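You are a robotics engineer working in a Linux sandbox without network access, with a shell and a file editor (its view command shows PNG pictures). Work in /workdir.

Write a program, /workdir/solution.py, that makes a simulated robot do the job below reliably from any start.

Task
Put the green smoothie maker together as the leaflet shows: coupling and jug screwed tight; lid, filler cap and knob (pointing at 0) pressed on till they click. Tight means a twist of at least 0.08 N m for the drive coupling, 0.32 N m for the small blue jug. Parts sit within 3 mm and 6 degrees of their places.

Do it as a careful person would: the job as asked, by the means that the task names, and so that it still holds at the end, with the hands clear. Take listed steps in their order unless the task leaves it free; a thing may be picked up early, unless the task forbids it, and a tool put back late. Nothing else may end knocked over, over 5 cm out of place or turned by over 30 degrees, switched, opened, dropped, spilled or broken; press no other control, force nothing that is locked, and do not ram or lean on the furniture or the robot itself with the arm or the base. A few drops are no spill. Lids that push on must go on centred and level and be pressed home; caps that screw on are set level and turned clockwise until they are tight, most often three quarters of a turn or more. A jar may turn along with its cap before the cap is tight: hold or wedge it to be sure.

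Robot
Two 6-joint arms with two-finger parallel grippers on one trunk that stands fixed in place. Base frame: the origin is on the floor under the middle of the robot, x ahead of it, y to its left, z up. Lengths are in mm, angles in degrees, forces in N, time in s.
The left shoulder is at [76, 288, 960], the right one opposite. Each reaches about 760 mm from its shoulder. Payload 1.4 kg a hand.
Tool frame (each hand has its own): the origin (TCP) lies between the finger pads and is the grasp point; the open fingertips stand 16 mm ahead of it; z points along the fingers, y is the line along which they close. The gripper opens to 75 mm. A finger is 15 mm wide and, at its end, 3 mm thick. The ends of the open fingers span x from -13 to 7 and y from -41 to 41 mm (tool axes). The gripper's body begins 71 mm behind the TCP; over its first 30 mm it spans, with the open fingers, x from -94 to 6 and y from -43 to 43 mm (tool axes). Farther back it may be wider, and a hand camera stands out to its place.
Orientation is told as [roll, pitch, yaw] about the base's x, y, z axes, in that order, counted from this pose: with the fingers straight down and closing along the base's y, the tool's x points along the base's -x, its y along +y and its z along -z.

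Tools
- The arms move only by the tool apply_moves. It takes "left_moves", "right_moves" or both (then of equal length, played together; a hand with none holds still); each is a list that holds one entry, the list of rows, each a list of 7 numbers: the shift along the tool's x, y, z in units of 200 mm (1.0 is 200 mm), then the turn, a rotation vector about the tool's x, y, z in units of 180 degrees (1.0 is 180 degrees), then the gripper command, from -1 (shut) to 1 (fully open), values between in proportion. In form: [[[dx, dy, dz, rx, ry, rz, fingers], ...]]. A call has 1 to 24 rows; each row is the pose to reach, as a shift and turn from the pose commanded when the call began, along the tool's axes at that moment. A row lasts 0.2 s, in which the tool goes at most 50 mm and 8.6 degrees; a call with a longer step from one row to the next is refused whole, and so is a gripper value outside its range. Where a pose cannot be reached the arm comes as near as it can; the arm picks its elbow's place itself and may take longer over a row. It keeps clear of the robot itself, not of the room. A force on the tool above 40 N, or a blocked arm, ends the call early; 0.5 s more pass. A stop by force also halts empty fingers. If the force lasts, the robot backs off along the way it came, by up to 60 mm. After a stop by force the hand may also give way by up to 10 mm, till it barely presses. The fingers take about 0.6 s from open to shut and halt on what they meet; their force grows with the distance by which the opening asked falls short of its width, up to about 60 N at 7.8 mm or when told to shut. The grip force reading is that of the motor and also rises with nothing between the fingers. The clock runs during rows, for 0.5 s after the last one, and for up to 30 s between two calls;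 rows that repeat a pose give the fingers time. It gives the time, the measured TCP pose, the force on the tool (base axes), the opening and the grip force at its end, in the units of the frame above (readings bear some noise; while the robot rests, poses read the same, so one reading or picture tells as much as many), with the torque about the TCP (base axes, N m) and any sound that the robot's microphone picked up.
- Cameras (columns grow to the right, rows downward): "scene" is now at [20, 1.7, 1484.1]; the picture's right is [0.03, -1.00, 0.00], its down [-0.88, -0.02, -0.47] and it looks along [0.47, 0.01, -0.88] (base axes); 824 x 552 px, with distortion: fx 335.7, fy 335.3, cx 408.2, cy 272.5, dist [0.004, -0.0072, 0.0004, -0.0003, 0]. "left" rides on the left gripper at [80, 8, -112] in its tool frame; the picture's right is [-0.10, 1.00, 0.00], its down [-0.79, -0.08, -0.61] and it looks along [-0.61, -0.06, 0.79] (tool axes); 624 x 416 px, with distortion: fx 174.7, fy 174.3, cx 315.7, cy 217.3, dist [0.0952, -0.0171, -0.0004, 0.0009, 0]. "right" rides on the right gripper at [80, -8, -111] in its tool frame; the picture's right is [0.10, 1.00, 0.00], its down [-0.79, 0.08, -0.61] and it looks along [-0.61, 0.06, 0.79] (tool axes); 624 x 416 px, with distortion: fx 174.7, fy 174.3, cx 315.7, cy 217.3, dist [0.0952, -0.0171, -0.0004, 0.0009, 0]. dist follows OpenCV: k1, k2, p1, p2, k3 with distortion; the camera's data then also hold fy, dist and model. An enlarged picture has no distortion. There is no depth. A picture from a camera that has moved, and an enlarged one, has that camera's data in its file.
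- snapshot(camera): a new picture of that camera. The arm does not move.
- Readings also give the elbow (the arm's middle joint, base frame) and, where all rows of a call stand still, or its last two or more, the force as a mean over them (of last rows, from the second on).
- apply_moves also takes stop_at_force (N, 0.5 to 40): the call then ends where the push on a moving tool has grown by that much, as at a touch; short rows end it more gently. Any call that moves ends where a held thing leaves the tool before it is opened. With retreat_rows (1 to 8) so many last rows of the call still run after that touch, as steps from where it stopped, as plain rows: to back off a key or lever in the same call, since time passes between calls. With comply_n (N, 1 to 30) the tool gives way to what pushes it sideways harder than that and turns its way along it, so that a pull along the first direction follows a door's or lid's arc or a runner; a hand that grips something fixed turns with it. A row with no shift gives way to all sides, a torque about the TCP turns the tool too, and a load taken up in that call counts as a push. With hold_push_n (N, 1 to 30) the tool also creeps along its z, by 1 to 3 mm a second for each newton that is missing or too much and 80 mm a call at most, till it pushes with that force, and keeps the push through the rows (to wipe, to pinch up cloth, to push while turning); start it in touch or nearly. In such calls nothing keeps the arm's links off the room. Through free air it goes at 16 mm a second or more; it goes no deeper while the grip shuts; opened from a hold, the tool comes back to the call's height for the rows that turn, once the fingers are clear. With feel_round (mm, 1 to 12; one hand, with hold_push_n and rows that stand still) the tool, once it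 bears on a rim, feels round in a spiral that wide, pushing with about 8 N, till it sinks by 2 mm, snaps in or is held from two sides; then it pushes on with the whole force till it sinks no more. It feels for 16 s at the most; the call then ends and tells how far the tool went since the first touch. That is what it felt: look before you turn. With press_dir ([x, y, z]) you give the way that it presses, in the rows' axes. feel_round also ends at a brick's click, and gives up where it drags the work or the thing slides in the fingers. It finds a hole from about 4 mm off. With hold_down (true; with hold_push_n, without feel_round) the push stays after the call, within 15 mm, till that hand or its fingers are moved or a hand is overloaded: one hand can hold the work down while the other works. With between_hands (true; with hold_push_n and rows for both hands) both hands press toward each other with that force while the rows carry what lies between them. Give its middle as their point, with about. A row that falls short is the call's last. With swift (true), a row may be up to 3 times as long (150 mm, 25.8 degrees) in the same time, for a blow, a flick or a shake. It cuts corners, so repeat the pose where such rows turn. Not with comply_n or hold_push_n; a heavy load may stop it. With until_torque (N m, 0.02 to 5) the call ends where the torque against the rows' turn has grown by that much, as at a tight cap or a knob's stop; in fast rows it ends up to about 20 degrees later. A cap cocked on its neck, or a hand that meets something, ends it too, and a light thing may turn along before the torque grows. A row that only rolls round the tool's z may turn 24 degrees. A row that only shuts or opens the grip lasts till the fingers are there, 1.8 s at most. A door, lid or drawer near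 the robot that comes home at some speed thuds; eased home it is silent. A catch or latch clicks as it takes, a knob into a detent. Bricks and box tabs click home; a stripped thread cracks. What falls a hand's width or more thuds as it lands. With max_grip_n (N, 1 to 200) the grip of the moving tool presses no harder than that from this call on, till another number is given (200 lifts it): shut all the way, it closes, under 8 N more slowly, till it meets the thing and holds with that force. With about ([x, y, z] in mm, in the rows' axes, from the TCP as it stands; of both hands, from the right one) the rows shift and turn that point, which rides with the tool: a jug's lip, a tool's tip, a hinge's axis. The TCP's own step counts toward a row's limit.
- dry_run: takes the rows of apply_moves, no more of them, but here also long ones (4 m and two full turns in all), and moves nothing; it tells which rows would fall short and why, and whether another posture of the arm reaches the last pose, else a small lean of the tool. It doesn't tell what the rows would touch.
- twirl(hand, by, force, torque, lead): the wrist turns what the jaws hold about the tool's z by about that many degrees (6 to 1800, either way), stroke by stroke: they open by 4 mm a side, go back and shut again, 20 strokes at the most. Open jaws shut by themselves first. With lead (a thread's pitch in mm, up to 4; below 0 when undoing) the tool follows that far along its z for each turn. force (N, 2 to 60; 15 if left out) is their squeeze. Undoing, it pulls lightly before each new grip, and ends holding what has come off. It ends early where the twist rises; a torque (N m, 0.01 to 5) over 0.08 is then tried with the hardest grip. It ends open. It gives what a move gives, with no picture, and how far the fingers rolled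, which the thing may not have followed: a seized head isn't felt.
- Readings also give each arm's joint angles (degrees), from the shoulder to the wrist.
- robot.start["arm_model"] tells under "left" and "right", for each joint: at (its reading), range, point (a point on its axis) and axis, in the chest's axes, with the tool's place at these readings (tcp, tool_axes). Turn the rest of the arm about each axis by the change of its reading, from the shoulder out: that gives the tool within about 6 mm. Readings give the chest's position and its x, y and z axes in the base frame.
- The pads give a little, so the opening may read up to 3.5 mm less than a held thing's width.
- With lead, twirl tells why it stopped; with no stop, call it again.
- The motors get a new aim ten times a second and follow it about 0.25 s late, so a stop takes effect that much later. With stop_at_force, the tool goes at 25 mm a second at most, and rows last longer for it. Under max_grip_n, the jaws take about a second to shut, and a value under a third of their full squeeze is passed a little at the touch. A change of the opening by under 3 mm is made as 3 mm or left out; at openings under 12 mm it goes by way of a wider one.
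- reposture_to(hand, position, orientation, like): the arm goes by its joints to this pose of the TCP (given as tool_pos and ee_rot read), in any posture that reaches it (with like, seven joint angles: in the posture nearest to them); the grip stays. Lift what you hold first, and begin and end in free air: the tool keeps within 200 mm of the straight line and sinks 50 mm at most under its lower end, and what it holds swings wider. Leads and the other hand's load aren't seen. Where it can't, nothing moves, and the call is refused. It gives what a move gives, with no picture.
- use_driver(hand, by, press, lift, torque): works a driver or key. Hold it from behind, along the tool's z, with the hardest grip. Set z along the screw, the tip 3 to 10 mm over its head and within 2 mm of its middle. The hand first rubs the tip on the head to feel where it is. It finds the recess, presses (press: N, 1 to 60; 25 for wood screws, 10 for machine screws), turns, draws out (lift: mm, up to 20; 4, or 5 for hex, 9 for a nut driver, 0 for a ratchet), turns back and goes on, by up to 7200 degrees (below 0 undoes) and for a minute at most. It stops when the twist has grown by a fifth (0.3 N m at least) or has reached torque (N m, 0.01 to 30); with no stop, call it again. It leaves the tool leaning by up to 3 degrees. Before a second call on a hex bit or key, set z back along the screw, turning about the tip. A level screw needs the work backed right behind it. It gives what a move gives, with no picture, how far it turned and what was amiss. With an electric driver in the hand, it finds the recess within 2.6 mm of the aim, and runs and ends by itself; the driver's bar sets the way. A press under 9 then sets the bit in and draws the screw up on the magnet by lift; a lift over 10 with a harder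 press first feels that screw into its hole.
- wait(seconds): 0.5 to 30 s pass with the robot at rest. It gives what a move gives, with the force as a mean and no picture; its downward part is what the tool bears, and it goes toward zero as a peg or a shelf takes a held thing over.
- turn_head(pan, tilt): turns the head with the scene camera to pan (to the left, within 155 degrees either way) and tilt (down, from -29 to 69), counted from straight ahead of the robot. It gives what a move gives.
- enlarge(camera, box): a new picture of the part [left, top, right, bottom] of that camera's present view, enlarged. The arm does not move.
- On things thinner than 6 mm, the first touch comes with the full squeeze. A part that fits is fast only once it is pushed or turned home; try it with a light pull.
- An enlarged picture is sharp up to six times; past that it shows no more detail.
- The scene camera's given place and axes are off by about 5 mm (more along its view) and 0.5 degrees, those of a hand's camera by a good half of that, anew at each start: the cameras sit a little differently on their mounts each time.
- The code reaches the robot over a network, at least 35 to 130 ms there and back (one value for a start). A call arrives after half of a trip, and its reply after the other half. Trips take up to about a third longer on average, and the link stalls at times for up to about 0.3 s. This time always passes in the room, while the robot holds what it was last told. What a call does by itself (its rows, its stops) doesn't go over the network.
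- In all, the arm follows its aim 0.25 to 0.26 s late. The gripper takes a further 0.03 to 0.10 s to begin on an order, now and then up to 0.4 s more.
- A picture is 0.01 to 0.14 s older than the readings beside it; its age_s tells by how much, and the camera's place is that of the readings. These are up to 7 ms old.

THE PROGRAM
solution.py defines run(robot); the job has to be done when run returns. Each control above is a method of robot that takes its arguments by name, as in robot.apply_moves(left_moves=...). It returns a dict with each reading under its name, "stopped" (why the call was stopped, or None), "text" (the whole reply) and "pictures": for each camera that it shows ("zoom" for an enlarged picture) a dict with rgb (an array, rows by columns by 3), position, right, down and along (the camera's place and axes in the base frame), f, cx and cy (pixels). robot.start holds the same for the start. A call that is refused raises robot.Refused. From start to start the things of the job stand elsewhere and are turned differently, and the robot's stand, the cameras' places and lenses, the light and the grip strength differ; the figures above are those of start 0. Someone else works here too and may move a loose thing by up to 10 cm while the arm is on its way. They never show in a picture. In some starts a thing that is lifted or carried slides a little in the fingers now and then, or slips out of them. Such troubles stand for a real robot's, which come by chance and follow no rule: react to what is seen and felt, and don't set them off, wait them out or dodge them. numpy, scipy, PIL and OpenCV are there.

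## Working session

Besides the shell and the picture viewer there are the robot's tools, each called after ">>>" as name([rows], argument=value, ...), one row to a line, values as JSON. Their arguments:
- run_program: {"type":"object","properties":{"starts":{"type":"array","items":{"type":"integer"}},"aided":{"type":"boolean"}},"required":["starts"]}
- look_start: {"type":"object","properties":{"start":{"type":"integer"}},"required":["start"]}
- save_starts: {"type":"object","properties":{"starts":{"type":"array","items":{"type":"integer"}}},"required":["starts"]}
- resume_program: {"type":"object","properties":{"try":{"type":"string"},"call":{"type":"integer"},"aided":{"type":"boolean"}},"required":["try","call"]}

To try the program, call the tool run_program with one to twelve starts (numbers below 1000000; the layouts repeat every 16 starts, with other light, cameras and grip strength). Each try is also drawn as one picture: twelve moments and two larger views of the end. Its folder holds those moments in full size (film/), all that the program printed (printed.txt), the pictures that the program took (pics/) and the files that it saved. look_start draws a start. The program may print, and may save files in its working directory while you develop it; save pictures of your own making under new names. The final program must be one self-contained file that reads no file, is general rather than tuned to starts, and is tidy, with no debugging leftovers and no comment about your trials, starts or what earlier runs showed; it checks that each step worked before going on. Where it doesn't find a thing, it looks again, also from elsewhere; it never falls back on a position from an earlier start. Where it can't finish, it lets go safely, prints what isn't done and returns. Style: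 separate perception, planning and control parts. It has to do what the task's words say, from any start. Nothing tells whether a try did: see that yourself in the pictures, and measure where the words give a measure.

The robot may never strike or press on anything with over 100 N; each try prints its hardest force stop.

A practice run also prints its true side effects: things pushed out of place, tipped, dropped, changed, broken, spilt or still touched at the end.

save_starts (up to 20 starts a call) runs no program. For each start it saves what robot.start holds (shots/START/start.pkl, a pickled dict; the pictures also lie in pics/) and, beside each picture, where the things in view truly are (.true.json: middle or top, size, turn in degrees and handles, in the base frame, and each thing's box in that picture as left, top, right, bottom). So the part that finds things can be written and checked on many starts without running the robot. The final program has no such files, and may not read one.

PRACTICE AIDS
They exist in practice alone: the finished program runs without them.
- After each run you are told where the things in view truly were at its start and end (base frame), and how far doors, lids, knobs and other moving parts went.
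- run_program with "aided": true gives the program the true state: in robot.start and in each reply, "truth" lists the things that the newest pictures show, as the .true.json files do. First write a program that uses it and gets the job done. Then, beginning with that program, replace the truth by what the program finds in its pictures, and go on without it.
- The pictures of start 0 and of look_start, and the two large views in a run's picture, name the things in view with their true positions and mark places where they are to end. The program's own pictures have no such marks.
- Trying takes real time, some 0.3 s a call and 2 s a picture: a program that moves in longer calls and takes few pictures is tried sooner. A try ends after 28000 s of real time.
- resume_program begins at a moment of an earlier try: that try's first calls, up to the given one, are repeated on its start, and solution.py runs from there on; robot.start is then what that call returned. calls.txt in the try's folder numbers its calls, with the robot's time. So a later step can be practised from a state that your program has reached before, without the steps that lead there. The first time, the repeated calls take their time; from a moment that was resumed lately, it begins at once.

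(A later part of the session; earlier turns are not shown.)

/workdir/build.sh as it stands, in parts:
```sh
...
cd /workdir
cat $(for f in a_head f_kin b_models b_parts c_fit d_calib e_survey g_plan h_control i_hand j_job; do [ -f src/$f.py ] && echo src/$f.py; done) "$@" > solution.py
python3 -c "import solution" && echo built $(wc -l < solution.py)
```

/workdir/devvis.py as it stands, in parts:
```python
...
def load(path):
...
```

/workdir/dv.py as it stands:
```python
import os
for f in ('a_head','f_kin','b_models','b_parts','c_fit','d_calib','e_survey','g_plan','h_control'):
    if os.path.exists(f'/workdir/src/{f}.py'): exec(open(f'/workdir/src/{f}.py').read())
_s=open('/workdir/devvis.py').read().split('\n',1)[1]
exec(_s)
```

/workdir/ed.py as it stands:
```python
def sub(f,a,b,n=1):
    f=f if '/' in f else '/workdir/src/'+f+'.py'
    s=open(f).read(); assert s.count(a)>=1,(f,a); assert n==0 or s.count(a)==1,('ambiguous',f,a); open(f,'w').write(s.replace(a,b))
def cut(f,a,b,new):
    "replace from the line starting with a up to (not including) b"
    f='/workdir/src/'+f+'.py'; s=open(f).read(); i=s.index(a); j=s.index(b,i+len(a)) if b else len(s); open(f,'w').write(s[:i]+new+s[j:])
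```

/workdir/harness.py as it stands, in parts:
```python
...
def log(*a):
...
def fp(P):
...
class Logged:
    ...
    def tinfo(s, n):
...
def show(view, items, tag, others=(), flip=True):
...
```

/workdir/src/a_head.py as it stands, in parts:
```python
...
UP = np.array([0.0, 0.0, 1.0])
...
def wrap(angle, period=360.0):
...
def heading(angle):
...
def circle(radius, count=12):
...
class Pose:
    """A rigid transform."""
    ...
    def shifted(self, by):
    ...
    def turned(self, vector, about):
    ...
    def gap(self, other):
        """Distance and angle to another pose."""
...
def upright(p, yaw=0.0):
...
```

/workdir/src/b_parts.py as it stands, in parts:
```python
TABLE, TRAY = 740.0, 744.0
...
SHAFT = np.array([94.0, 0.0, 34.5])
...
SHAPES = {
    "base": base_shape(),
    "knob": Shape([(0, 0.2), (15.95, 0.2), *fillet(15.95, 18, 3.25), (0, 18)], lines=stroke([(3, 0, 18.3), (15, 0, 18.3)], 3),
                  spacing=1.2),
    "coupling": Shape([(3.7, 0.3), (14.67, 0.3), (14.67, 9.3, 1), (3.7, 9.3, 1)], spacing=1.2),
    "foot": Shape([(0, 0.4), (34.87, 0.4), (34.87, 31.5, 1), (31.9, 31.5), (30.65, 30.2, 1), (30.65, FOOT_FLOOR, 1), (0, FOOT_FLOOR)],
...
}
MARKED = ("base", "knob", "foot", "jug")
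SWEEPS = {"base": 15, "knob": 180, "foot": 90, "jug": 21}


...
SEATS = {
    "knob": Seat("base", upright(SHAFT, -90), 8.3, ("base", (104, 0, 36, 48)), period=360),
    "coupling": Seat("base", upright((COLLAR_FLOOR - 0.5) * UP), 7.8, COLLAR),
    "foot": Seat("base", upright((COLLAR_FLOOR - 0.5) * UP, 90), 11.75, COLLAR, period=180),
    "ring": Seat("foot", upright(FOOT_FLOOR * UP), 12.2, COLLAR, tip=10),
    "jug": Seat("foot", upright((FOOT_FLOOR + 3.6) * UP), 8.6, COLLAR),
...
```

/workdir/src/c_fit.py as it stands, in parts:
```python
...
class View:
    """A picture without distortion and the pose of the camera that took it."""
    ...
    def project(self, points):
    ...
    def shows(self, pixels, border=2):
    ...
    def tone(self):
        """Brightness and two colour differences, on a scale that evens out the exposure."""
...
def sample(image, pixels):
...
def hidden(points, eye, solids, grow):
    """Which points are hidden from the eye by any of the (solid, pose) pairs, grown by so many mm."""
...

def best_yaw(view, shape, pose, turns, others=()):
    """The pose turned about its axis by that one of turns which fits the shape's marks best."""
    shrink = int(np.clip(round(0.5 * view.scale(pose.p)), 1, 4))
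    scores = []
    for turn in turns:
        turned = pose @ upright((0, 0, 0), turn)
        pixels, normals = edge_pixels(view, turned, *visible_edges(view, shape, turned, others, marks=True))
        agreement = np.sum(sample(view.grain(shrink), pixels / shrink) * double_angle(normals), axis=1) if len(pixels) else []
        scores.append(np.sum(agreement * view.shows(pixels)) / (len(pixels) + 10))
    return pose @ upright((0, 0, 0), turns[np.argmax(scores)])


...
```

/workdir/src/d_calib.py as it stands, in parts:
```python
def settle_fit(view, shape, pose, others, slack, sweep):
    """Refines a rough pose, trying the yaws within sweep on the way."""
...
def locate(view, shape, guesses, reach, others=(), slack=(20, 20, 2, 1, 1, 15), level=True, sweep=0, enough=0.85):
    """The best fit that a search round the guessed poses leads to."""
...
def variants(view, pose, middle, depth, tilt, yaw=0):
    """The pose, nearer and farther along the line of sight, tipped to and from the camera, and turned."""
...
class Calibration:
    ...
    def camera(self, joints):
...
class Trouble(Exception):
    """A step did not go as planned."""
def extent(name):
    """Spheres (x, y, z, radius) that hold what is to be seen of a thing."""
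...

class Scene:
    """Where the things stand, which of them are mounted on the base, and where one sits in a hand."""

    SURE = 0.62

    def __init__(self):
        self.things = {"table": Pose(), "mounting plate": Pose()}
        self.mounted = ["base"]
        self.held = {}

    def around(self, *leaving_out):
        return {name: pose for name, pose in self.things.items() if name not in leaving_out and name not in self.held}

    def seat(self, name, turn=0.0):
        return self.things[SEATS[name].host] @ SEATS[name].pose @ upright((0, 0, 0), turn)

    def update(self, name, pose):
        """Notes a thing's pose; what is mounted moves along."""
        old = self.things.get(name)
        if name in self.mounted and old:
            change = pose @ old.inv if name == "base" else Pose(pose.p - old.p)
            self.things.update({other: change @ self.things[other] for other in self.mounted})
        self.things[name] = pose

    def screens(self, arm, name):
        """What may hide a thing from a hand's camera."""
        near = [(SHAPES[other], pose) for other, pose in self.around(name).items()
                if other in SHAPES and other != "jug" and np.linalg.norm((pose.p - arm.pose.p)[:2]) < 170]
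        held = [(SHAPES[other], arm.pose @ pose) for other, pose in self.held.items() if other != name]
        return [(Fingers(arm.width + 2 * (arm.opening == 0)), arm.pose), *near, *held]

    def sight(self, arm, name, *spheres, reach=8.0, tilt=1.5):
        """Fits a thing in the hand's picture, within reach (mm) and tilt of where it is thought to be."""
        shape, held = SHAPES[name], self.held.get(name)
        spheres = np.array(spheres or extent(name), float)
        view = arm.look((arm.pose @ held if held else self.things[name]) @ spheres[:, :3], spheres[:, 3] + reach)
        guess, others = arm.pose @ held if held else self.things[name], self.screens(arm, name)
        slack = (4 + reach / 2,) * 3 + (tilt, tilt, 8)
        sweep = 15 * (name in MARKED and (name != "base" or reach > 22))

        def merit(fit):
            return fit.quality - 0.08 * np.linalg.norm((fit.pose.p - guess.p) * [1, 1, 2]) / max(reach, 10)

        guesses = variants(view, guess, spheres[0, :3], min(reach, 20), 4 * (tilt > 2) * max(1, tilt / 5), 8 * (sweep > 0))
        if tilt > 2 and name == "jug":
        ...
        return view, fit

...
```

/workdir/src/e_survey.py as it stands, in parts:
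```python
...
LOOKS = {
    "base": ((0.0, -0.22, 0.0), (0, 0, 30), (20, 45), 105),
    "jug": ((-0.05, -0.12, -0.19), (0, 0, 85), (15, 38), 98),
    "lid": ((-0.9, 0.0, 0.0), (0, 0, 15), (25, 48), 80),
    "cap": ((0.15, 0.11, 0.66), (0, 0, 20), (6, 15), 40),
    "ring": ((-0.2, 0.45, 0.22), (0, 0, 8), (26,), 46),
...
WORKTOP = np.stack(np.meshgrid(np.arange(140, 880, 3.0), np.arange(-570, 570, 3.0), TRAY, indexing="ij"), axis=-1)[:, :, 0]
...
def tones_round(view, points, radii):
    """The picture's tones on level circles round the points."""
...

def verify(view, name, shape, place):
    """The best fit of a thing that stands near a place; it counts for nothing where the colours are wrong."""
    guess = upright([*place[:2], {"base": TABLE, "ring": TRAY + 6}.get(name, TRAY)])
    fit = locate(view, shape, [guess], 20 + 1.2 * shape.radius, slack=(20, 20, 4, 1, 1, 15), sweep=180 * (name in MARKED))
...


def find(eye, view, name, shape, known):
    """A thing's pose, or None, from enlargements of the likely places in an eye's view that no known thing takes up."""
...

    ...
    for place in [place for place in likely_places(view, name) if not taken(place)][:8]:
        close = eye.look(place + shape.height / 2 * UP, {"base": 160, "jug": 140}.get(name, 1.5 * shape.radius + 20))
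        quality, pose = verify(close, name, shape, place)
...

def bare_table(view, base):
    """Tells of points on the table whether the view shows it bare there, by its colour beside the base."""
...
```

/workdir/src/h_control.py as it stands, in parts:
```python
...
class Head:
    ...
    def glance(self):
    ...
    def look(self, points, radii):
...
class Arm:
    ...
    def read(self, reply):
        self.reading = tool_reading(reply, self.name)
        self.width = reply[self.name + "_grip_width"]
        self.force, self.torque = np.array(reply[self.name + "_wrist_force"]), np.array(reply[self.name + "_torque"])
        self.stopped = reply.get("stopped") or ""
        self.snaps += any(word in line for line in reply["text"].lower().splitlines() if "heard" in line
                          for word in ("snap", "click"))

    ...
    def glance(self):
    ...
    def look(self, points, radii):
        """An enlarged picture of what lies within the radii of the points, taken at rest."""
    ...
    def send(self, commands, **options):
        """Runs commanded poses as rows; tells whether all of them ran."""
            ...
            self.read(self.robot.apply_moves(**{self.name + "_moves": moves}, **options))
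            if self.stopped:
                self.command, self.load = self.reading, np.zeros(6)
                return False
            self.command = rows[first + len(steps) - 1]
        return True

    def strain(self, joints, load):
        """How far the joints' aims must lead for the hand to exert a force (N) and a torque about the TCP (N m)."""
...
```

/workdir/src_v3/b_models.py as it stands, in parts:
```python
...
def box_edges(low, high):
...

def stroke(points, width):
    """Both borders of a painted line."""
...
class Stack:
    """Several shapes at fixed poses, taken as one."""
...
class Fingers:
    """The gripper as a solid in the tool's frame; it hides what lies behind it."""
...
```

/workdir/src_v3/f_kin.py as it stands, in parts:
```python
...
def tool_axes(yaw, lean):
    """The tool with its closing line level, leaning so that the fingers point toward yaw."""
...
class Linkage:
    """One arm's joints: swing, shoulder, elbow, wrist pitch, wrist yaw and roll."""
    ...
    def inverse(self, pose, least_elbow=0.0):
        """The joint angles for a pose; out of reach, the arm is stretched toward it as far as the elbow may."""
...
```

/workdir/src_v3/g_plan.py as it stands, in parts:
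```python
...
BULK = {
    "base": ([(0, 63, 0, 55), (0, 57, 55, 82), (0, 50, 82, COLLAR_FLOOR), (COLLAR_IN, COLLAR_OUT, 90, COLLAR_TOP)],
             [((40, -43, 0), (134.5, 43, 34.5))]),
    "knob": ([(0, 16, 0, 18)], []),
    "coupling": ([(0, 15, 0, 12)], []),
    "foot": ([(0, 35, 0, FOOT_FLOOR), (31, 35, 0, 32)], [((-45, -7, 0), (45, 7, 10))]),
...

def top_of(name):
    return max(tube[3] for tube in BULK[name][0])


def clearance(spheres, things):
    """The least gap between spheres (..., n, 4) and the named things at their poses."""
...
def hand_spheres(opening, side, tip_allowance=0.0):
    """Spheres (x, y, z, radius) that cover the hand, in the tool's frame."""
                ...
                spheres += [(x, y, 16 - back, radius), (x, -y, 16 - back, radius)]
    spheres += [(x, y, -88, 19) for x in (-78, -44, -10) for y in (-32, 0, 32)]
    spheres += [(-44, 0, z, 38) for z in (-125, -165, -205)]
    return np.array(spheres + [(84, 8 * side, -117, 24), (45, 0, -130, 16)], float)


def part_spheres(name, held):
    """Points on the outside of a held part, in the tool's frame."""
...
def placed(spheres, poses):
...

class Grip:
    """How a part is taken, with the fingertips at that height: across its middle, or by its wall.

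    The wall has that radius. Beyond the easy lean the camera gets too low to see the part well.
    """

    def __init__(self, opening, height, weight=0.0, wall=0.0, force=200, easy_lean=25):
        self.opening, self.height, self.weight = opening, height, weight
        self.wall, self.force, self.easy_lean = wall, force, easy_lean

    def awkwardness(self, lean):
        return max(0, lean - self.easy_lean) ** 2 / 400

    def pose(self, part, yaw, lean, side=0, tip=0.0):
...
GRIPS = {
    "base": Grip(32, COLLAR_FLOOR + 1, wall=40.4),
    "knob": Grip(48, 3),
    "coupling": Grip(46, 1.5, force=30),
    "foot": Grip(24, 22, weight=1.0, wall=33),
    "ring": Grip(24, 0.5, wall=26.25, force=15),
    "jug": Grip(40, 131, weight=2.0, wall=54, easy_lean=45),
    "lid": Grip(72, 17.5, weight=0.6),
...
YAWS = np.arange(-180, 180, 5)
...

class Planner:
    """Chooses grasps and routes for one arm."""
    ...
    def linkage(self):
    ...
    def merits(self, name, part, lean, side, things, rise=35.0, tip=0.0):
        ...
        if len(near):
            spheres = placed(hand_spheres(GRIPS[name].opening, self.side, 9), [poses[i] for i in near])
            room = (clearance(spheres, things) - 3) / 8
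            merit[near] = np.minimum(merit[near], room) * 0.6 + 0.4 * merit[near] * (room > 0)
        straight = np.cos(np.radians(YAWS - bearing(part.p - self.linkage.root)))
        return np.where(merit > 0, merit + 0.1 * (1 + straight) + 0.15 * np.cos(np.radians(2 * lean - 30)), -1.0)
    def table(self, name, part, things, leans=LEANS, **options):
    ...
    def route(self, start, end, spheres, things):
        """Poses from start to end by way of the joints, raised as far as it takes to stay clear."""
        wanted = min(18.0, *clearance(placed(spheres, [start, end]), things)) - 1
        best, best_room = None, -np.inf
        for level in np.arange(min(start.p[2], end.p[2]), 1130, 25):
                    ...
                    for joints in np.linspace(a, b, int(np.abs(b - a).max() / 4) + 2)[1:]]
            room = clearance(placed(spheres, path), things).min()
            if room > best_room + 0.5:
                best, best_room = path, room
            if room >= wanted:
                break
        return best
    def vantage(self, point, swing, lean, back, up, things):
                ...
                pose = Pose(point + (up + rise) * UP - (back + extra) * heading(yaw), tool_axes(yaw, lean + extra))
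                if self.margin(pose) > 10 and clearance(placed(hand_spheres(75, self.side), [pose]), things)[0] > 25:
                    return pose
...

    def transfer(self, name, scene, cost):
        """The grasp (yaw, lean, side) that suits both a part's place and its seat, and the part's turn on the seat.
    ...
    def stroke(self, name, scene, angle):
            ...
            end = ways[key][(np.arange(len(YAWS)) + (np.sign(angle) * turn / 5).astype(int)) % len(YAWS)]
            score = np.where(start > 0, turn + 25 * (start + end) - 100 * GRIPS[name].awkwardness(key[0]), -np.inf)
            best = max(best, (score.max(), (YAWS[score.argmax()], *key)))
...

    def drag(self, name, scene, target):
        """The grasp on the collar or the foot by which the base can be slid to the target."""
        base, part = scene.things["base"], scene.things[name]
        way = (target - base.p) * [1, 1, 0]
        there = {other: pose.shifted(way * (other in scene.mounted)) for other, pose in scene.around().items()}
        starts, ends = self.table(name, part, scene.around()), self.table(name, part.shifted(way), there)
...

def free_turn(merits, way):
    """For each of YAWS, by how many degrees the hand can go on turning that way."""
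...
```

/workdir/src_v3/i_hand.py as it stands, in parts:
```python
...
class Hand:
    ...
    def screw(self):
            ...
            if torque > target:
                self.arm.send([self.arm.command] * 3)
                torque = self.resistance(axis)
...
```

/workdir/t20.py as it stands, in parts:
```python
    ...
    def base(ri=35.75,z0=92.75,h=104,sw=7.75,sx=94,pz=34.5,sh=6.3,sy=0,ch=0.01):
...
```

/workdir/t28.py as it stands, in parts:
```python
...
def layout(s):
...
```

View /tmp/m.png

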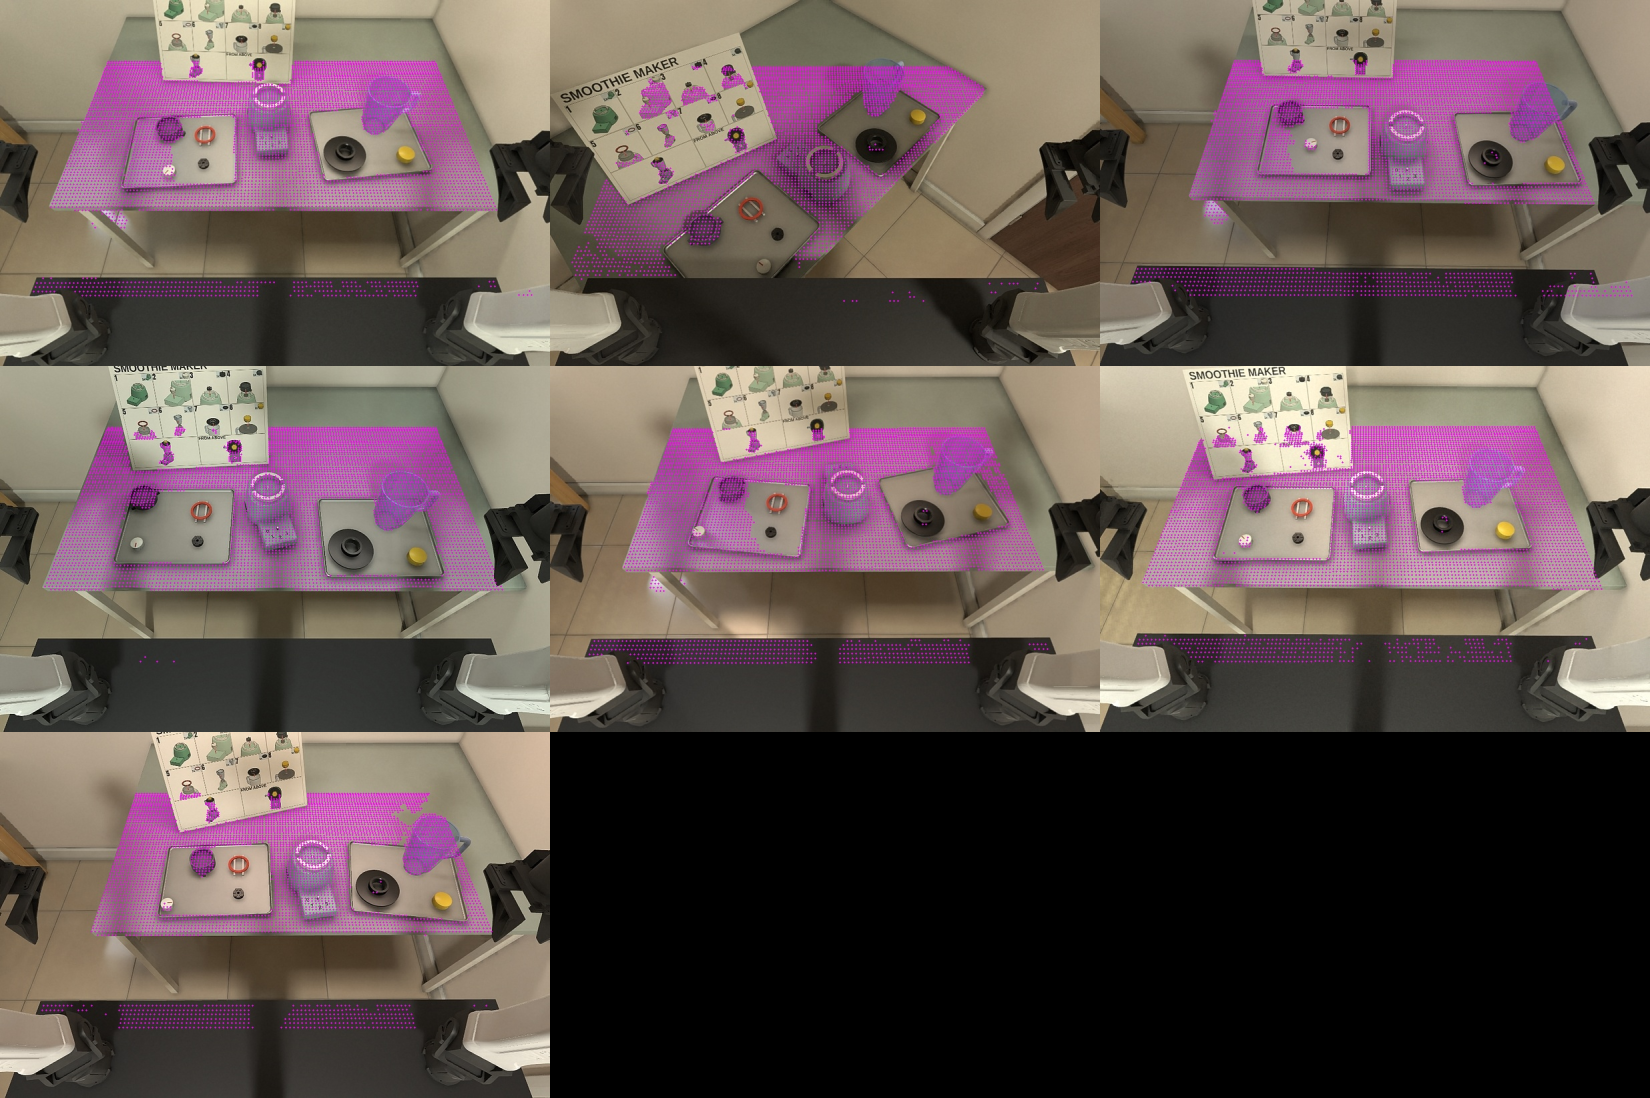

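```bash
cd /workdir && cat > t36.py <<'EOF'
from t28 import *
plate={'mounting plate':Pose()}
sp=hand_spheres(48,1)
for yaw,lean,x in [(-90,0,230),(-90,20,230),(-45,0,213),(0,0,173),(-45,-20,201),(0,-20,165),(-120,10,258),(-145,0,276)]:
    P=Pose([x,170,762],tool_axes(yaw,lean))
    print(yaw,lean,x,'body %.0f wrist %.0f cam %.0f'%tuple(clearance(placed(s,[P]),plate)[0] for s in (sp[-14:-5],sp[-5:-2],sp[-2:])), Linkage(1).inverse(P).round())
EOF
python3 t36.py; grep -E "plan|examine jug|gauge jug" runs/019_start10/log.txt | cut -c1-190 | tail -32; grep -m2 "out of reach" runs/019_start15/log.txt | cut -c1-420
```

```text
-90 0 230 body 29 wrist 35 cam 57 [-46.  18. 142.  20.   0.  44.]
-90 20 230 body 22 wrist 35 cam 57 [-34.   8. 154.   6. -16.  54.]
-45 0 213 body 29 wrist 49 cam -22 [-41.  18. 141.  21.   0.   4.]
0 0 173 body 17 wrist 22 cam -28 [-40.  12. 151.  17.   0. -40.]
-45 -20 201 body 41 wrist 66 cam -2 [-43.  34. 124.  42.   1.   1.]
0 -20 165 body 39 wrist 55 cam -23 [-33.  27. 138.  32. -11. -31.]
-120 10 258 body 25 wrist 52 cam 118 [-37.  16. 143.  20. -10.  83.]
-145 0 276 body 25 wrist 45 cam 140 [-41.  17. 143.  20.   0. 104.]
plan knob (np.float64(1.581064010945266), (np.int64(-40), np.int64(20), 0), np.float64(-0.28605970439448924))
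plan coupling (np.float64(2.6145689922925497), (np.int64(-15), np.int64(25), 0), np.float64(115.55288149799424))
stroke plan coupling (np.float64(174.08852469623605), (np.int64(25), np.int64(30), 0))
stroke plan coupling (np.float64(173.10530736613134), (np.int64(30), np.int64(30), 0))
stroke plan coupling (np.float64(171.904420479147), (np.int64(30), np.int64(30), 0))
stroke plan coupling (np.float64(170.36310175255403), (np.int64(20), np.int64(30), 0))
stroke plan coupling (np.float64(171.1348190786058), (np.int64(30), np.int64(30), 0))
stroke plan coupling (np.float64(169.5170582947617), (np.int64(25), np.int64(30), 0))
plan foot (np.float64(1.5999388893455908), (np.int64(30), np.int64(20), -1), np.float64(178.45753445551202))
plan ring (np.float64(1.6172363239266228), (np.int64(-15), np.int64(20), 1), np.float64(156.40345702943767))
plan jug (np.float64(2.469244403319313), (np.int64(-5), np.int64(45), -1), np.float64(-115.1175409847865))
gauge jug est [-1.6 -0.2 17.5] yaw -0.0 tilt 0.1 | true [ 0.2 -1.6 17. ] ] yaw -23.0 tilt 1
gauge jug est [-0.1 -0.2 15.2] yaw -0.0 tilt 0.1 | true [ 2.2 -0.6 14. ] ] yaw -23.0 tilt 0
gauge jug est [ 0.5  0.1 13.3] yaw -0.0 tilt 0.2 | true [ 2.2 -0.6 12. ] ] yaw -23.0 tilt 0
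gauge jug est [-1.3 -1.   9.2] yaw 0.1 tilt 0.8 | true [ 1.2 -1.6  7. ] ] yaw -23.0 tilt 1
gauge jug est [-1.2  1.   8.6] yaw 0.1 tilt 0.8 | true [2.2 0.4 7. ] ] yaw -23.0 tilt 1
gauge jug est [2.6 0.7 7.6] yaw 0.1 tilt 0.2 | true [2.2 0.4 7. ] ] yaw -23.0 tilt 1
gauge jug est [1.7 0.4 4.3] yaw -0.1 tilt 0.3 | true [1.2 0.4 3. ] ] yaw -23.0 tilt 1
examine jug [-0.1 -0.8  3.9] yaw 155.7 tilt 0.5 jug [501.1   2.9 858. ] yaw -112.0 tilt 0 base [500.4   2.5 740. ] yaw -176.0 tilt 0
stroke plan jug (np.float64(147.5986184449909), (np.int64(100), np.int64(50), 1))
examine jug [-2.8 -1.7  4.5] yaw 49.3 tilt 0.5 jug [501.2   1.1 857. ] yaw 143.0 tilt 0 base [500.4   2.5 740. ] yaw -176.0 tilt 0
stroke plan jug (np.float64(149.61242235494055), (np.int64(100), np.int64(50), 1))
examine jug [-0.4 -3.   3.1] yaw -20.9 tilt 0.7 jug [501.1   1.3 856. ] yaw 74.0 tilt 0 base [500.4   2.5 740. ] yaw -176.0 tilt 0
plan lid (np.float64(0.9931182735847748), (np.int64(15), np.int64(40), 0), np.float64(-139.23945372174188))
plan cap (np.float64(0.670354301076314), (np.int64(-10), np.int64(40), 0), np.float64(24.556070132276034))
  #16 t35.8 apply  l rows 24 p[258.9 153.7 818.8] F[ 0.6 -1.6  0.2] T[-0.01, -0.03, 0.02] w48.0/0 left hand out of reach, approached as far as the arm can: row 22 (row 22: the arm would meet the robot's body; short by 4.0 mm and 1.0 degrees)
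  #19 t37.7 apply  l rows 2 p[247.9 160.1 816.5] F[ 0.7  0.5 -0.3] T[-0.02, 0.01, 0.02] w48.0/0 left hand out of reach, approached as far as the arm can: row 1 (row 1: the arm would meet the robot's body; short by 15.0 mm and 5.0 degrees)
```

```bash
cd /workdir && python3 - <<'EOF'
from ed import *
# ---------------- perception ----------------
cut('e_survey','def bare_table',None,'''class Worktop:
    """Tells from the head's view where nothing lies; the base hides a part of it."""

    def __init__(self, view, base):
        self.view, self.base = view, base
        slopes = [cv2.Sobel(view.tone, cv2.CV_32F, *way) / 8 for way in ((1, 0), (0, 1))]
        self.clutter = cv2.dilate(np.linalg.norm(np.dstack(slopes), axis=2), np.ones((3, 3)))
        beside = self.redness(base @ circle(85, 36))
        self.table_colour = np.median(beside[beside > np.percentile(beside, 75) - 0.09])

    def redness(self, points):
        return tones_round(self.view, points, [4]).mean(axis=0)[..., 1]

    def plain(self, points):
        return sample(self.clutter, self.view.project(points)) < 0.03

    def bare(self, points):
        """Which points lie on the bare table or behind the base."""
        behind = hidden(points, self.view.pose.p, [(SHAPES["base"], self.base)], 9)
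        return behind | (self.plain(points) & (self.redness(points) < self.table_colour + 0.045))


def survey(head, scene):
    """Finds the base, with what is mounted on it, and the loose parts; what isn't seen stays as it was."""
    view, seen = head.glance(), {}
    for name in LOOKS:
        if name == "base" or name not in scene.mounted:
            pose = find(head, view, name, scene.shape(name, whole=True), seen)
            if pose:
                seen[name] = pose
                scene.update(name, upright([*pose.p[:2], level_of(name)], pose.yaw))
                scene.places.append(pose.p)
    if "base" in seen:
        scene.worktop = Worktop(view, scene.things["base"])
    return seen
''')
sub('e_survey','''def verify(''','''def level_of(name):
    return {"base": TABLE, "ring": TRAY + 7}.get(name, TRAY)


def verify(''')
sub('e_survey','{"base": TABLE, "ring": TRAY + 6}.get(name, TRAY)','level_of(name)')
sub('e_survey','{"base": 160, "jug": 140}.get(name, 1.5 * shape.radius + 20))','{"base": 135, "jug": 105}.get(name, 1.5 * shape.radius + 15) + shape.height / 4)')
sub('b_parts' if 'MARKED = ' in open('src/b_parts.py').read() else 'b_models','\nSWEEPS = {"base": 15, "knob": 180, "foot": 90, "jug": 21}','')
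sub('c_fit','''        scores.append(np.sum(agreement * view.shows(pixels)) / (len(pixels) + 10))''','''        scores.append(np.sum(agreement * view.shows(pixels)) / (len(pixels) + 10) - doubt * (abs(turn) > 15))''')
sub('c_fit','''def best_yaw(view, shape, pose, turns, others=()):
    """The pose turned about its axis by that one of turns which fits the shape's marks best."""''','''def best_yaw(view, shape, pose, turns, others, doubt=0.1):
    """The pose turned about its axis by that one of turns which fits the shape's marks best; wide turns meet doubt."""''')
cut('d_calib','class Scene:',None,'''class Scene:
    """Where the things stand, which of them are mounted on the base, and where one sits in a hand."""

    SURE = 0.62

    def __init__(self):
        self.things = {"table": Pose(), "mounting plate": Pose()}
        self.mounted = ["base"]
        self.held = {}
        self.places = []
        self.worktop = None

    def around(self, *leaving_out):
        return {name: pose for name, pose in self.things.items() if name not in leaving_out and name not in self.held}

    def seat(self, name, turn=0.0):
        return self.things[SEATS[name].host] @ SEATS[name].pose @ upright((0, 0, 0), turn)

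    def shape(self, name, whole):
        """A thing's shape; the whole base takes in what is mounted on it."""
        if name != "base" or not whole or len(self.mounted) == 1:
            return SHAPES[name]
        return Stack([(SHAPES[other], self.things[name].inv @ self.things[other]) for other in self.mounted])

    def update(self, name, pose):
        """Notes a thing's pose; what is mounted moves along."""
        old = self.things.get(name)
        if name in self.mounted and old:
            change = pose @ old.inv if name == "base" else Pose(pose.p - old.p)
            self.things.update({other: change @ self.things[other] for other in self.mounted})
        self.things[name] = pose

    def dropped(self, name, pose):
        """Notes that a part has left the fingers at that pose: it lies below, on its host or on the worktop."""
        seat = self.seat(name)
        over_host = np.linalg.norm((pose.p - seat.p)[:2]) < 25 and pose.p[2] > seat.p[2] - 5
        self.things[name] = upright([*pose.p[:2], min(seat.p[2] + 4, pose.p[2]) if over_host else level_of(name)], pose.yaw)

    def screens(self, arm, name):
        """What may hide a thing from a hand's camera."""
        near = [(SHAPES[other], pose) for other, pose in self.around(name).items()
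                if other in SHAPES and other != "jug" and np.linalg.norm((pose.p - arm.pose.p)[:2]) < 170]
        held = [(SHAPES[other], arm.pose @ pose) for other, pose in self.held.items() if other != name]
        return [(Fingers(arm.width + 2 * (arm.opening == 0)), arm.pose), *near, *held]

    def expected(self, arm, name):
        return arm.pose @ self.held[name] if name in self.held else self.things[name]

    def sight(self, arm, name, *spheres, reach=8.0, tilt=1.5):
        """Fits a thing in the hand's picture, within reach (mm) and tilt of where it is thought to be."""
        shape, spheres = SHAPES[name], np.array(spheres or extent(name), float)
        view = arm.look(self.expected(arm, name) @ spheres[:, :3], spheres[:, 3] + reach)
        guess, others = self.expected(arm, name), self.screens(arm, name)
        slack = (4 + reach / 2,) * 3 + (tilt, tilt, 8)
        sweep = {"base": (0, 15), "knob": (15, 15), "foot": (15, 90), "jug": (15, 180)}.get(name, (0, 0))[reach > 22]

        def merit(fit):
            return fit.quality - 0.08 * np.linalg.norm((fit.pose.p - guess.p) * [1, 1, 2]) / max(reach, 10)

        guesses = variants(view, guess, spheres[0, :3], min(reach, 20), 4 * (tilt > 2) * max(1, tilt / 5), 8 * (sweep > 0))
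        if tilt > 2 and name == "jug":
            guesses += [guess.turned(4 * heading(a), guess @ spheres[0, :3]) for a in range(0, 360, 60)]
        fit = settle_fit(view, shape, guess, others, slack, sweep)
        for tries, span, level in (([guess], reach, name not in self.held and tilt < 5), (guesses, reach + 8, False)):
            if merit(fit) < (0.83 if reach > 8 or tries is not guesses else 0.7):
                fit = max(fit, locate(view, shape, tries, span, others, slack, level, sweep), key=merit)
        show(view, [(shape, fit.pose)], '%s %.2f' % (name, fit.quality), others)  # dev
        log('held' if name in self.held else 'look', name, fp(fit.pose), 'q %.2f' % fit.quality, fit.count, 'moved', fit.pose.p - guess.p, 'true', arm.robot.tinfo(name))  # dev
        return view, fit

    def inspect(self, arm, name, *spheres, reach=8.0, tilt=1.5):
        """Finds a thing anew, standing or in the hand, and gives its pose; a doubtful sighting is taken again."""
        _, fit = self.sight(arm, name, *spheres, reach=reach, tilt=tilt)
        if fit.quality < self.SURE or fit.pose.gap(self.expected(arm, name))[0] > reach:
            arm.rest()
            _, fit = self.sight(arm, name, *spheres, reach=reach + 6, tilt=2 * tilt)
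        if fit.quality < self.SURE:
            raise Trouble(f"the {name} is not where it was")
        if name in self.held:
            self.held[name] = arm.pose.inv @ fit.pose
        else:
            self.update(name, fit.pose)
        return fit.pose
''')
# ---------------- arm ----------------
sub('h_control','''        self.stopped = reply.get("stopped") or ""
''','''        self.stopped = reply.get("stopped") or ""
        self.fell_short = "out of reach" in reply["text"]
''')
sub('h_control','''            if self.stopped:
                self.command, self.load = self.reading, np.zeros(6)
                return False
''','''            if self.fell_short and not self.stopped:
                self.stay()
                self.stopped = "the arm can't get there"
            if self.stopped:
                self.command, self.load = self.reading, np.zeros(6)
                return False
''')
sub('h_control','''    def strain(self''','''    def stay(self):
        """Makes the pose that was last read the commanded one."""
        reading = self.reading
        self.read(self.robot.reposture_to(hand=self.name, **self.place))
        self.reading = reading

    def rest(self):
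        self.send([self.command] * 3)

    def strain(self''')
sub('h_control','''        self.width = reply[self.name + "_grip_width"]
''','''        self.place = {"position": reply[self.name + "_tool_pos"], "orientation": reply[self.name + "_ee_rot"],
                      "like": reply[self.name + "_joint angles"]}
        self.width = reply[self.name + "_grip_width"]
''')
sub('i_hand','self.arm.send([self.arm.command] * 3)','self.arm.rest()')
EOF
python3 - <<'EOF'
import pickle;d=pickle.load(open('/workdir/shots/0/start.pkl','rb'));print([k for k in d])
EOF
```

```text
['stopped', 'text', 'time', 'left_tool_pos', 'left_ee_rot', 'left_wrist_force', 'left_torque', 'left_grip_width', 'left_gripper_force', 'left_joint angles', 'left_elbow', 'right_tool_pos', 'right_ee_rot', 'right_wrist_force', 'right_torque', 'right_grip_width', 'right_gripper_force', 'right_joint angles', 'right_elbow', 'chest position', 'chest axes', 'head pan, tilt', 'pictures', 'arm_model']
```

```bash
cd /workdir && python3 - <<'EOF'
from ed import *
cut('h_control','            if self.fell_short and','                return False\n            self.command = rows','''            if self.stopped or self.fell_short:
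                self.command, self.load = self.reading, np.zeros(6)
                if not self.stopped:
                    self.read(self.robot.reposture_to(hand=self.name, **self.place))
                    self.stopped = "the arm can't get there"
''')
cut('h_control','    def stay(self)','    def rest','')
# ---------------- planner ----------------
sub('g_plan','''    spheres += [(x, y, -88, 19) for x in (-78, -44, -10) for y in (-32, 0, 32)]
    spheres += [(-44, 0, z, 38) for z in (-125, -165, -205)]
    return np.array(spheres + [(84, 8 * side, -117, 24), (45, 0, -130, 16)], float)
''','''    return np.array([*spheres, *HAND_BODY, (84, 8 * side, -117, 24), (45, 0, -130, 16)], float)
''')
sub('g_plan','''

def top_of''','''HAND_BODY = np.array([(x, y, -88, 19) for x in (-78, -44, -10) for y in (-32, 0, 32)] + [(-44, 0, z, 38) for z in (-125, -165, -205)])


def top_of''')
sub('g_plan','''class Grip:''','''def room(spheres, poses, things):
    """The clearance of the hand's spheres at each pose; its body has to stay farther from the robot's plate."""
    return np.minimum(clearance(placed(spheres, poses), things), clearance(placed(HAND_BODY, poses), {"mounting plate": Pose()}) - 38)


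class Grip:''')
sub('g_plan','''    The wall has that radius. Beyond the easy lean the camera gets too low to see the part well.
    """

    def __init__(self, opening, height, weight=0.0, wall=0.0, force=200, easy_lean=25):
        self.opening, self.height, self.weight = opening, height, weight
        self.wall, self.force, self.easy_lean = wall, force, easy_lean

    def awkwardness(self, lean):
        return max(0, lean - self.easy_lean) ** 2 / 400
''','''    The wall has that radius. Beyond the greatest lean the camera no longer sees the part's seat.
    """

    def __init__(self, opening, height, weight=0.0, wall=0.0, force=200, greatest_lean=90):
        self.opening, self.height, self.weight = opening, height, weight
        self.wall, self.force, self.greatest_lean = wall, force, greatest_lean
''')
sub('g_plan','wall=54, easy_lean=45)','wall=54, greatest_lean=40)')
sub('g_plan','"knob": Grip(48, 3)','"knob": Grip(44, 3)')
cut('g_plan','LEANS = ','class Planner','''LEANS = np.arange(-45, 75, 5)


def awkwardness(lean):
    """The more the tool leans, the lower its camera gets."""
    return max(0, lean - 25) ** 2 / 400


''')
sub('g_plan','''            spheres = placed(hand_spheres(GRIPS[name].opening, self.side, 9), [poses[i] for i in near])
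            room = (clearance(spheres, things) - 3) / 8
            merit[near] = np.minimum(merit[near], room) * 0.6 + 0.4 * merit[near] * (room > 0)
''','''            gap = (room(hand_spheres(GRIPS[name].opening, self.side, 9), [poses[i] for i in near], things) - 3) / 8
            merit[near] = np.minimum(merit[near], gap) * 0.6 + 0.4 * merit[near] * (gap > 0)
''')
sub('g_plan','min(18.0, *clearance(placed(spheres, [start, end]), things)) - 1','min(18.0, *room(spheres, [start, end], things)) - 1')
sub('g_plan','''            room = clearance(placed(spheres, path), things).min()
            if room > best_room + 0.5:
                best, best_room = path, room
            if room >= wanted:
''','''            gap = room(spheres, path, things).min()
            if gap > widest + 0.5:
                best, widest = path, gap
            if gap >= wanted:
''')
sub('g_plan','best, best_room = None, -np.inf','best, widest = None, -np.inf')
sub('g_plan','clearance(placed(hand_spheres(75, self.side), [pose]), things)[0] > 25','room(hand_spheres(75, self.side), [pose], things)[0] > 25')
cut('g_plan','    def transfer','    def stroke','''    def seatings(self, name, scene):
        """The merits of the grasps in which a part can be set on its seat with the camera watching, if there are any."""
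        puts = self.table(name, scene.seat(name), scene.around(name), rise=25, tip=SEATS[name].tip)
        least = min([lean for (lean, _), put in puts.items() if put.max() > 0.3], default=90)
        return {key: put for key, put in puts.items() if key[0] <= max(least, GRIPS[name].greatest_lean)}

    def transfer(self, name, scene, cost):
        """The grasp (yaw, lean, side) that suits both a part's place and its seat, and the part's turn on the seat.

        cost gives, for turns on the seat, how unwelcome they are.
        """
        part, puts = scene.things[name], self.seatings(name, scene)
        if max(put.max() for put in puts.values()) < 0:
            raise Trouble(f"the seat of the {name} is out of reach")
        return common_grasp(self.table(name, part, scene.around()), puts, part.yaw - scene.seat(name).yaw, cost)

    def stopover(self, name, scene):
        """A grasp and a free place on the worktop for a part that can't go straight to its seat."""
        part, others = scene.things[name], scene.around(name)
        picks, seatings = self.table(name, part, scene.around()), self.seatings(name, scene)
        spots = [spot for spot in free_spots(name, scene) if spot[0] > 250 and np.hypot(*(spot - self.linkage.root)[:2]) < 570]
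        for _ in range(6):
            if not spots:
                break
            spot = min(spots, key=lambda spot: np.linalg.norm(spot - part.p))
            spots = [other for other in spots if np.linalg.norm(other - spot) > 35]
            puts = self.table(name, upright(spot), others)
            there, onward = common_grasp(picks, puts, part.yaw, least=0.1), common_grasp(puts, seatings, 0, least=0.4)
            if there and onward:
                return there[0], upright(spot, there[1])
        raise Trouble(f"the {name} and its seat are not both within reach")

''')
sub('g_plan','100 * GRIPS[name].awkwardness(key[0])','40 * awkwardness(key[0])')
cut('g_plan','def free_turn',None,'''def common_grasp(picks, puts, turn, cost=np.zeros_like, least=0.0):
    """The best grasp that has some merit in both tables, and the part's turn after the move; None if there is none.

    The part has the given turn if the hand keeps its yaw.
    """
    turns = wrap(turn + YAWS[None, :] - YAWS[:, None])
    best = (-np.inf,)
    for key in picks.keys() & puts.keys():
        pick, put = picks[key][:, None], puts[key][None, :]
        both = np.minimum(pick, put)
        score = np.where(both > least, both + 0.1 * (pick + put) - cost(turns) - awkwardness(key[0]), -np.inf)
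        i, j = np.unravel_index(score.argmax(), score.shape)
        best = max(best, (score[i, j], (YAWS[i], *key), turns[i, j]))
    log('plan', best)  # dev
    return best[1:] if best[0] > -4 else None


def free_turn(merits, way):
    """For each of YAWS, by how many degrees the hand can go on turning that way."""
    free = [np.roll(merits, -way * k) > 0.2 for k in range(1, 25)]
    return 5 * np.cumprod(free, axis=0).sum(axis=0)


def free_spots(name, scene):
    """Places between those where things have stood that are level and leave room for a part."""
    hull = cv2.convexHull(np.float32(scene.places)[:, :2].copy())
    spots = np.array([spot for spot in WORKTOP[::4, ::4].reshape(-1, 3) if cv2.pointPolygonTest(hull, tuple(spot[:2]), False) > 0])
    stand, width = BULK[name][0][0][1], np.abs(part_spheres(name, Pose())[:, :2]).max()
    disc = np.vstack([circle(radius, int(radius)) for radius in np.arange(4, stand + 20, 5)])
    spheres = np.hstack([spots + top_of(name) / 2 * UP, np.full((len(spots), 1), width + 12)])
    return spots[scene.worktop.plain(spots[:, None] + disc).all(axis=1) & (clearance(spheres[:, None], scene.around(name, "table")) > 0)]


def handier_way(scene):
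    """By how much the base should be slid over the bare table so that both arms reach it well, if need be."""
    base = scene.things["base"]
    left, right = Linkage(1).root, Linkage(-1).root
    works = [(base.p, left), (base.p, right)] + [(base @ SHAFT, left)] * ("knob" not in scene.mounted)

    def stretch(way):
        return max(500, *(np.linalg.norm((point + way - root)[:2]) for point, root in works))

    outline = [(x, y, 0) for x in range(50, 147, 4) for y in (-49, 49)] + [(146, y, 0) for y in range(-48, 49, 4)]
    outline = base @ np.vstack([circle(68, 90), outline])
    best, least = None, min(stretch(0) - 15, 999 * (stretch(0) > 545))
    for direction in map(heading, range(100, 261, 4)):
        for distance in range(8, 230, 4):
            way = distance * direction
            if not scene.worktop.bare(outline + way).all():
                break
            if stretch(way) + 0.1 * distance < least:
                best, least = way, stretch(way) + 0.1 * distance
    return best
''')
sub('g_plan','''    def drag(self, name, scene, target):
        """The grasp on the collar or the foot by which the base can be slid to the target."""
        base, part = scene.things["base"], scene.things[name]
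        way = (target - base.p) * [1, 1, 0]
''','''    def drag(self, name, scene, way):
        """The grasp on the collar or the foot by which the base can be slid that way."""
        base, part = scene.things["base"], scene.things[name]
''')
EOF
cat > t37.py <<'EOF'
from t28 import *
import sys
def scene_of(s):
    d=f'runs/021_start{96+s}' ; f=sorted(glob.glob(d+'/pics/*_zoom.png'))[0]; v=View(load(f))
    S,_=layout(s)
    for l in open(d+'/log.txt'):
        if l.startswith('find base'):
            import re; p=np.array([float(x) for x in re.findall(r'\[(.*?)\]',l)[1].split()]); break
    ray=p-v.pose.p
    v.pose=v.pose.shifted(S.things['base'].p-p)
    S.places=[P.p for n,P in S.things.items() if n in SHAPES]; S.worktop=Worktop(v,S.things['base']); return S,v
if __name__=='__main__':
  ims=[]
  for s in range(12):
    S,v=scene_of(s); t=time.time(); w=handier_way(S); b=S.things['base']
    print(s,b.p[:2],w if w is None else (b.p+w)[:2],'%.1fs'%(time.time()-t), 'right %.0f'%np.linalg.norm((b.p+(0 if w is None else w)-Linkage(-1).root)[:2]),'left %.0f'%np.linalg.norm((b.p+(0 if w is None else w)-Linkage(1).root)[:2]))
    im=v.rgb[...,::-1].copy(); W=WORKTOP[::1,::1].reshape(-1,3)-4*UP; W=W[np.linalg.norm(W-b.p,axis=1)<260]
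    for u in v.project(W[~S.worktop.bare(W)]).astype(int): cv2.circle(im,tuple(u),0,(255,0,255),-1)
    for u in v.project(free_spots('knob',S)).astype(int): cv2.circle(im,tuple(u),1,(0,255,255),-1)
    if w is not None:
        for u in v.project(b.shifted(w)@np.vstack([circle(63,40),[(135,y,0) for y in range(-44,45,4)]])).astype(int): cv2.circle(im,tuple(u),1,(255,0,0),-1)
    u=v.project(b.p).astype(int); ims.append(np.pad(im,((200,200),(300,300),(0,0)))[u[1]+80:u[1]+380,u[0]+70:u[0]+490])
  cv2.imwrite('/tmp/m.png',np.vstack([np.hstack(ims[i:i+4]) for i in range(0,12,4)]))
EOF
python3 t37.py
```

```text
0 [454.43  -1.15] None 3.1s right 495 left 496
1 [644.41  -4.52] [456.41  -4.52] 2.8s right 494 left 500
2 [434.71 -20.79] None 3.2s right 467 left 493
3 [384.62 -51.75] None 3.3s right 409 left 479
4 [ 534.31 -119.71] [443.3  -18.64] 3.3s right 475 left 498
5 [516.48 -97.76] [449.99 -12.66] 3.3s right 484 left 500
6 [546.12  -6.21] [458.34  -0.08] 3.2s right 499 left 499
7 [563.24 -22.33] [457.6    0.13] 3.2s right 498 left 498
8 [577.24  47.33] [456.95   3.55] 3.2s right 500 left 495
9 [546.64 -72.09] [402.62  48.75] 3.2s right 489 left 425
10 [540.36  -0.91] [456.36  -0.91] 3.2s right 497 left 498
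11 [ 527.15 -116.06] [441.51 -20.94] 2.3s right 473 left 499
```

View /tmp/m.png

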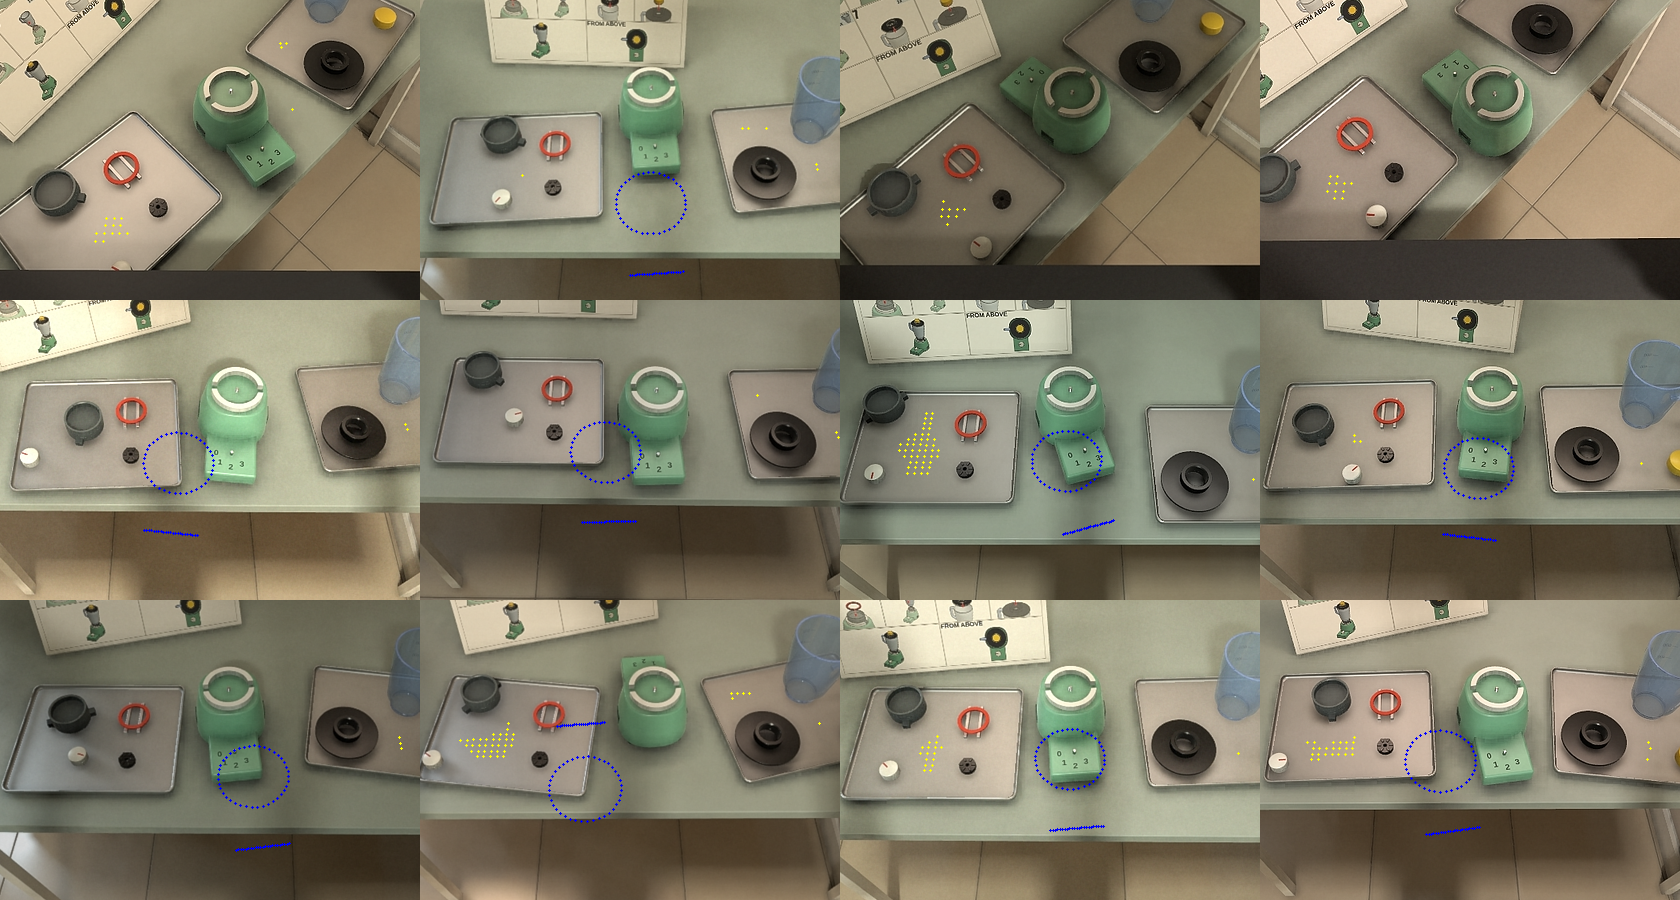

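```bash
cd /workdir && python3 - <<'EOF'
from ed import *
sub('e_survey','''        self.view, self.base = view, base
''','''        self.view = view
''')
sub('e_survey','''        beside = self.redness(base @ circle(85, 36))
''','''        self.behind = np.zeros(view.tone.shape[:2], np.float32)
        panel = [corner for edge in box_edges((0, -52, 0), (143, 52, 40)) for corner in edge]
        for solid in (np.vstack([circle(71, 36), circle(69, 36) + 45 * UP, circle(55, 36) + 125 * UP]), panel):
            cv2.fillConvexPoly(self.behind, cv2.convexHull(np.round(view.project(base @ solid)).astype(np.int32)), 1)
        beside = self.redness(base @ circle(85, 36))
''')
sub('e_survey','''hidden(points, self.view.pose.p, [(SHAPES["base"], self.base)], 9)''','''sample(self.behind, self.view.project(points)) > 0''')
EOF
python3 t37.py
```

```text
0 [454.43  -1.15] None 0.0s right 495 left 496
1 [644.41  -4.52] None 0.0s right 655 left 659
2 [434.71 -20.79] None 0.0s right 467 left 493
3 [384.62 -51.75] None 0.0s right 409 left 479
4 [ 534.31 -119.71] None 0.0s right 507 left 633
5 [516.48 -97.76] None 0.0s right 499 left 605
6 [546.12  -6.21] None 0.0s right 568 left 575
7 [563.24 -22.33] None 0.0s right 575 left 598
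8 [577.24  47.33] None 0.0s right 623 left 576
9 [546.64 -72.09] None 0.0s right 537 left 613
10 [540.36  -0.91] None 0.0s right 566 left 567
11 [ 527.15 -116.06] None 0.0s right 502 left 626
```

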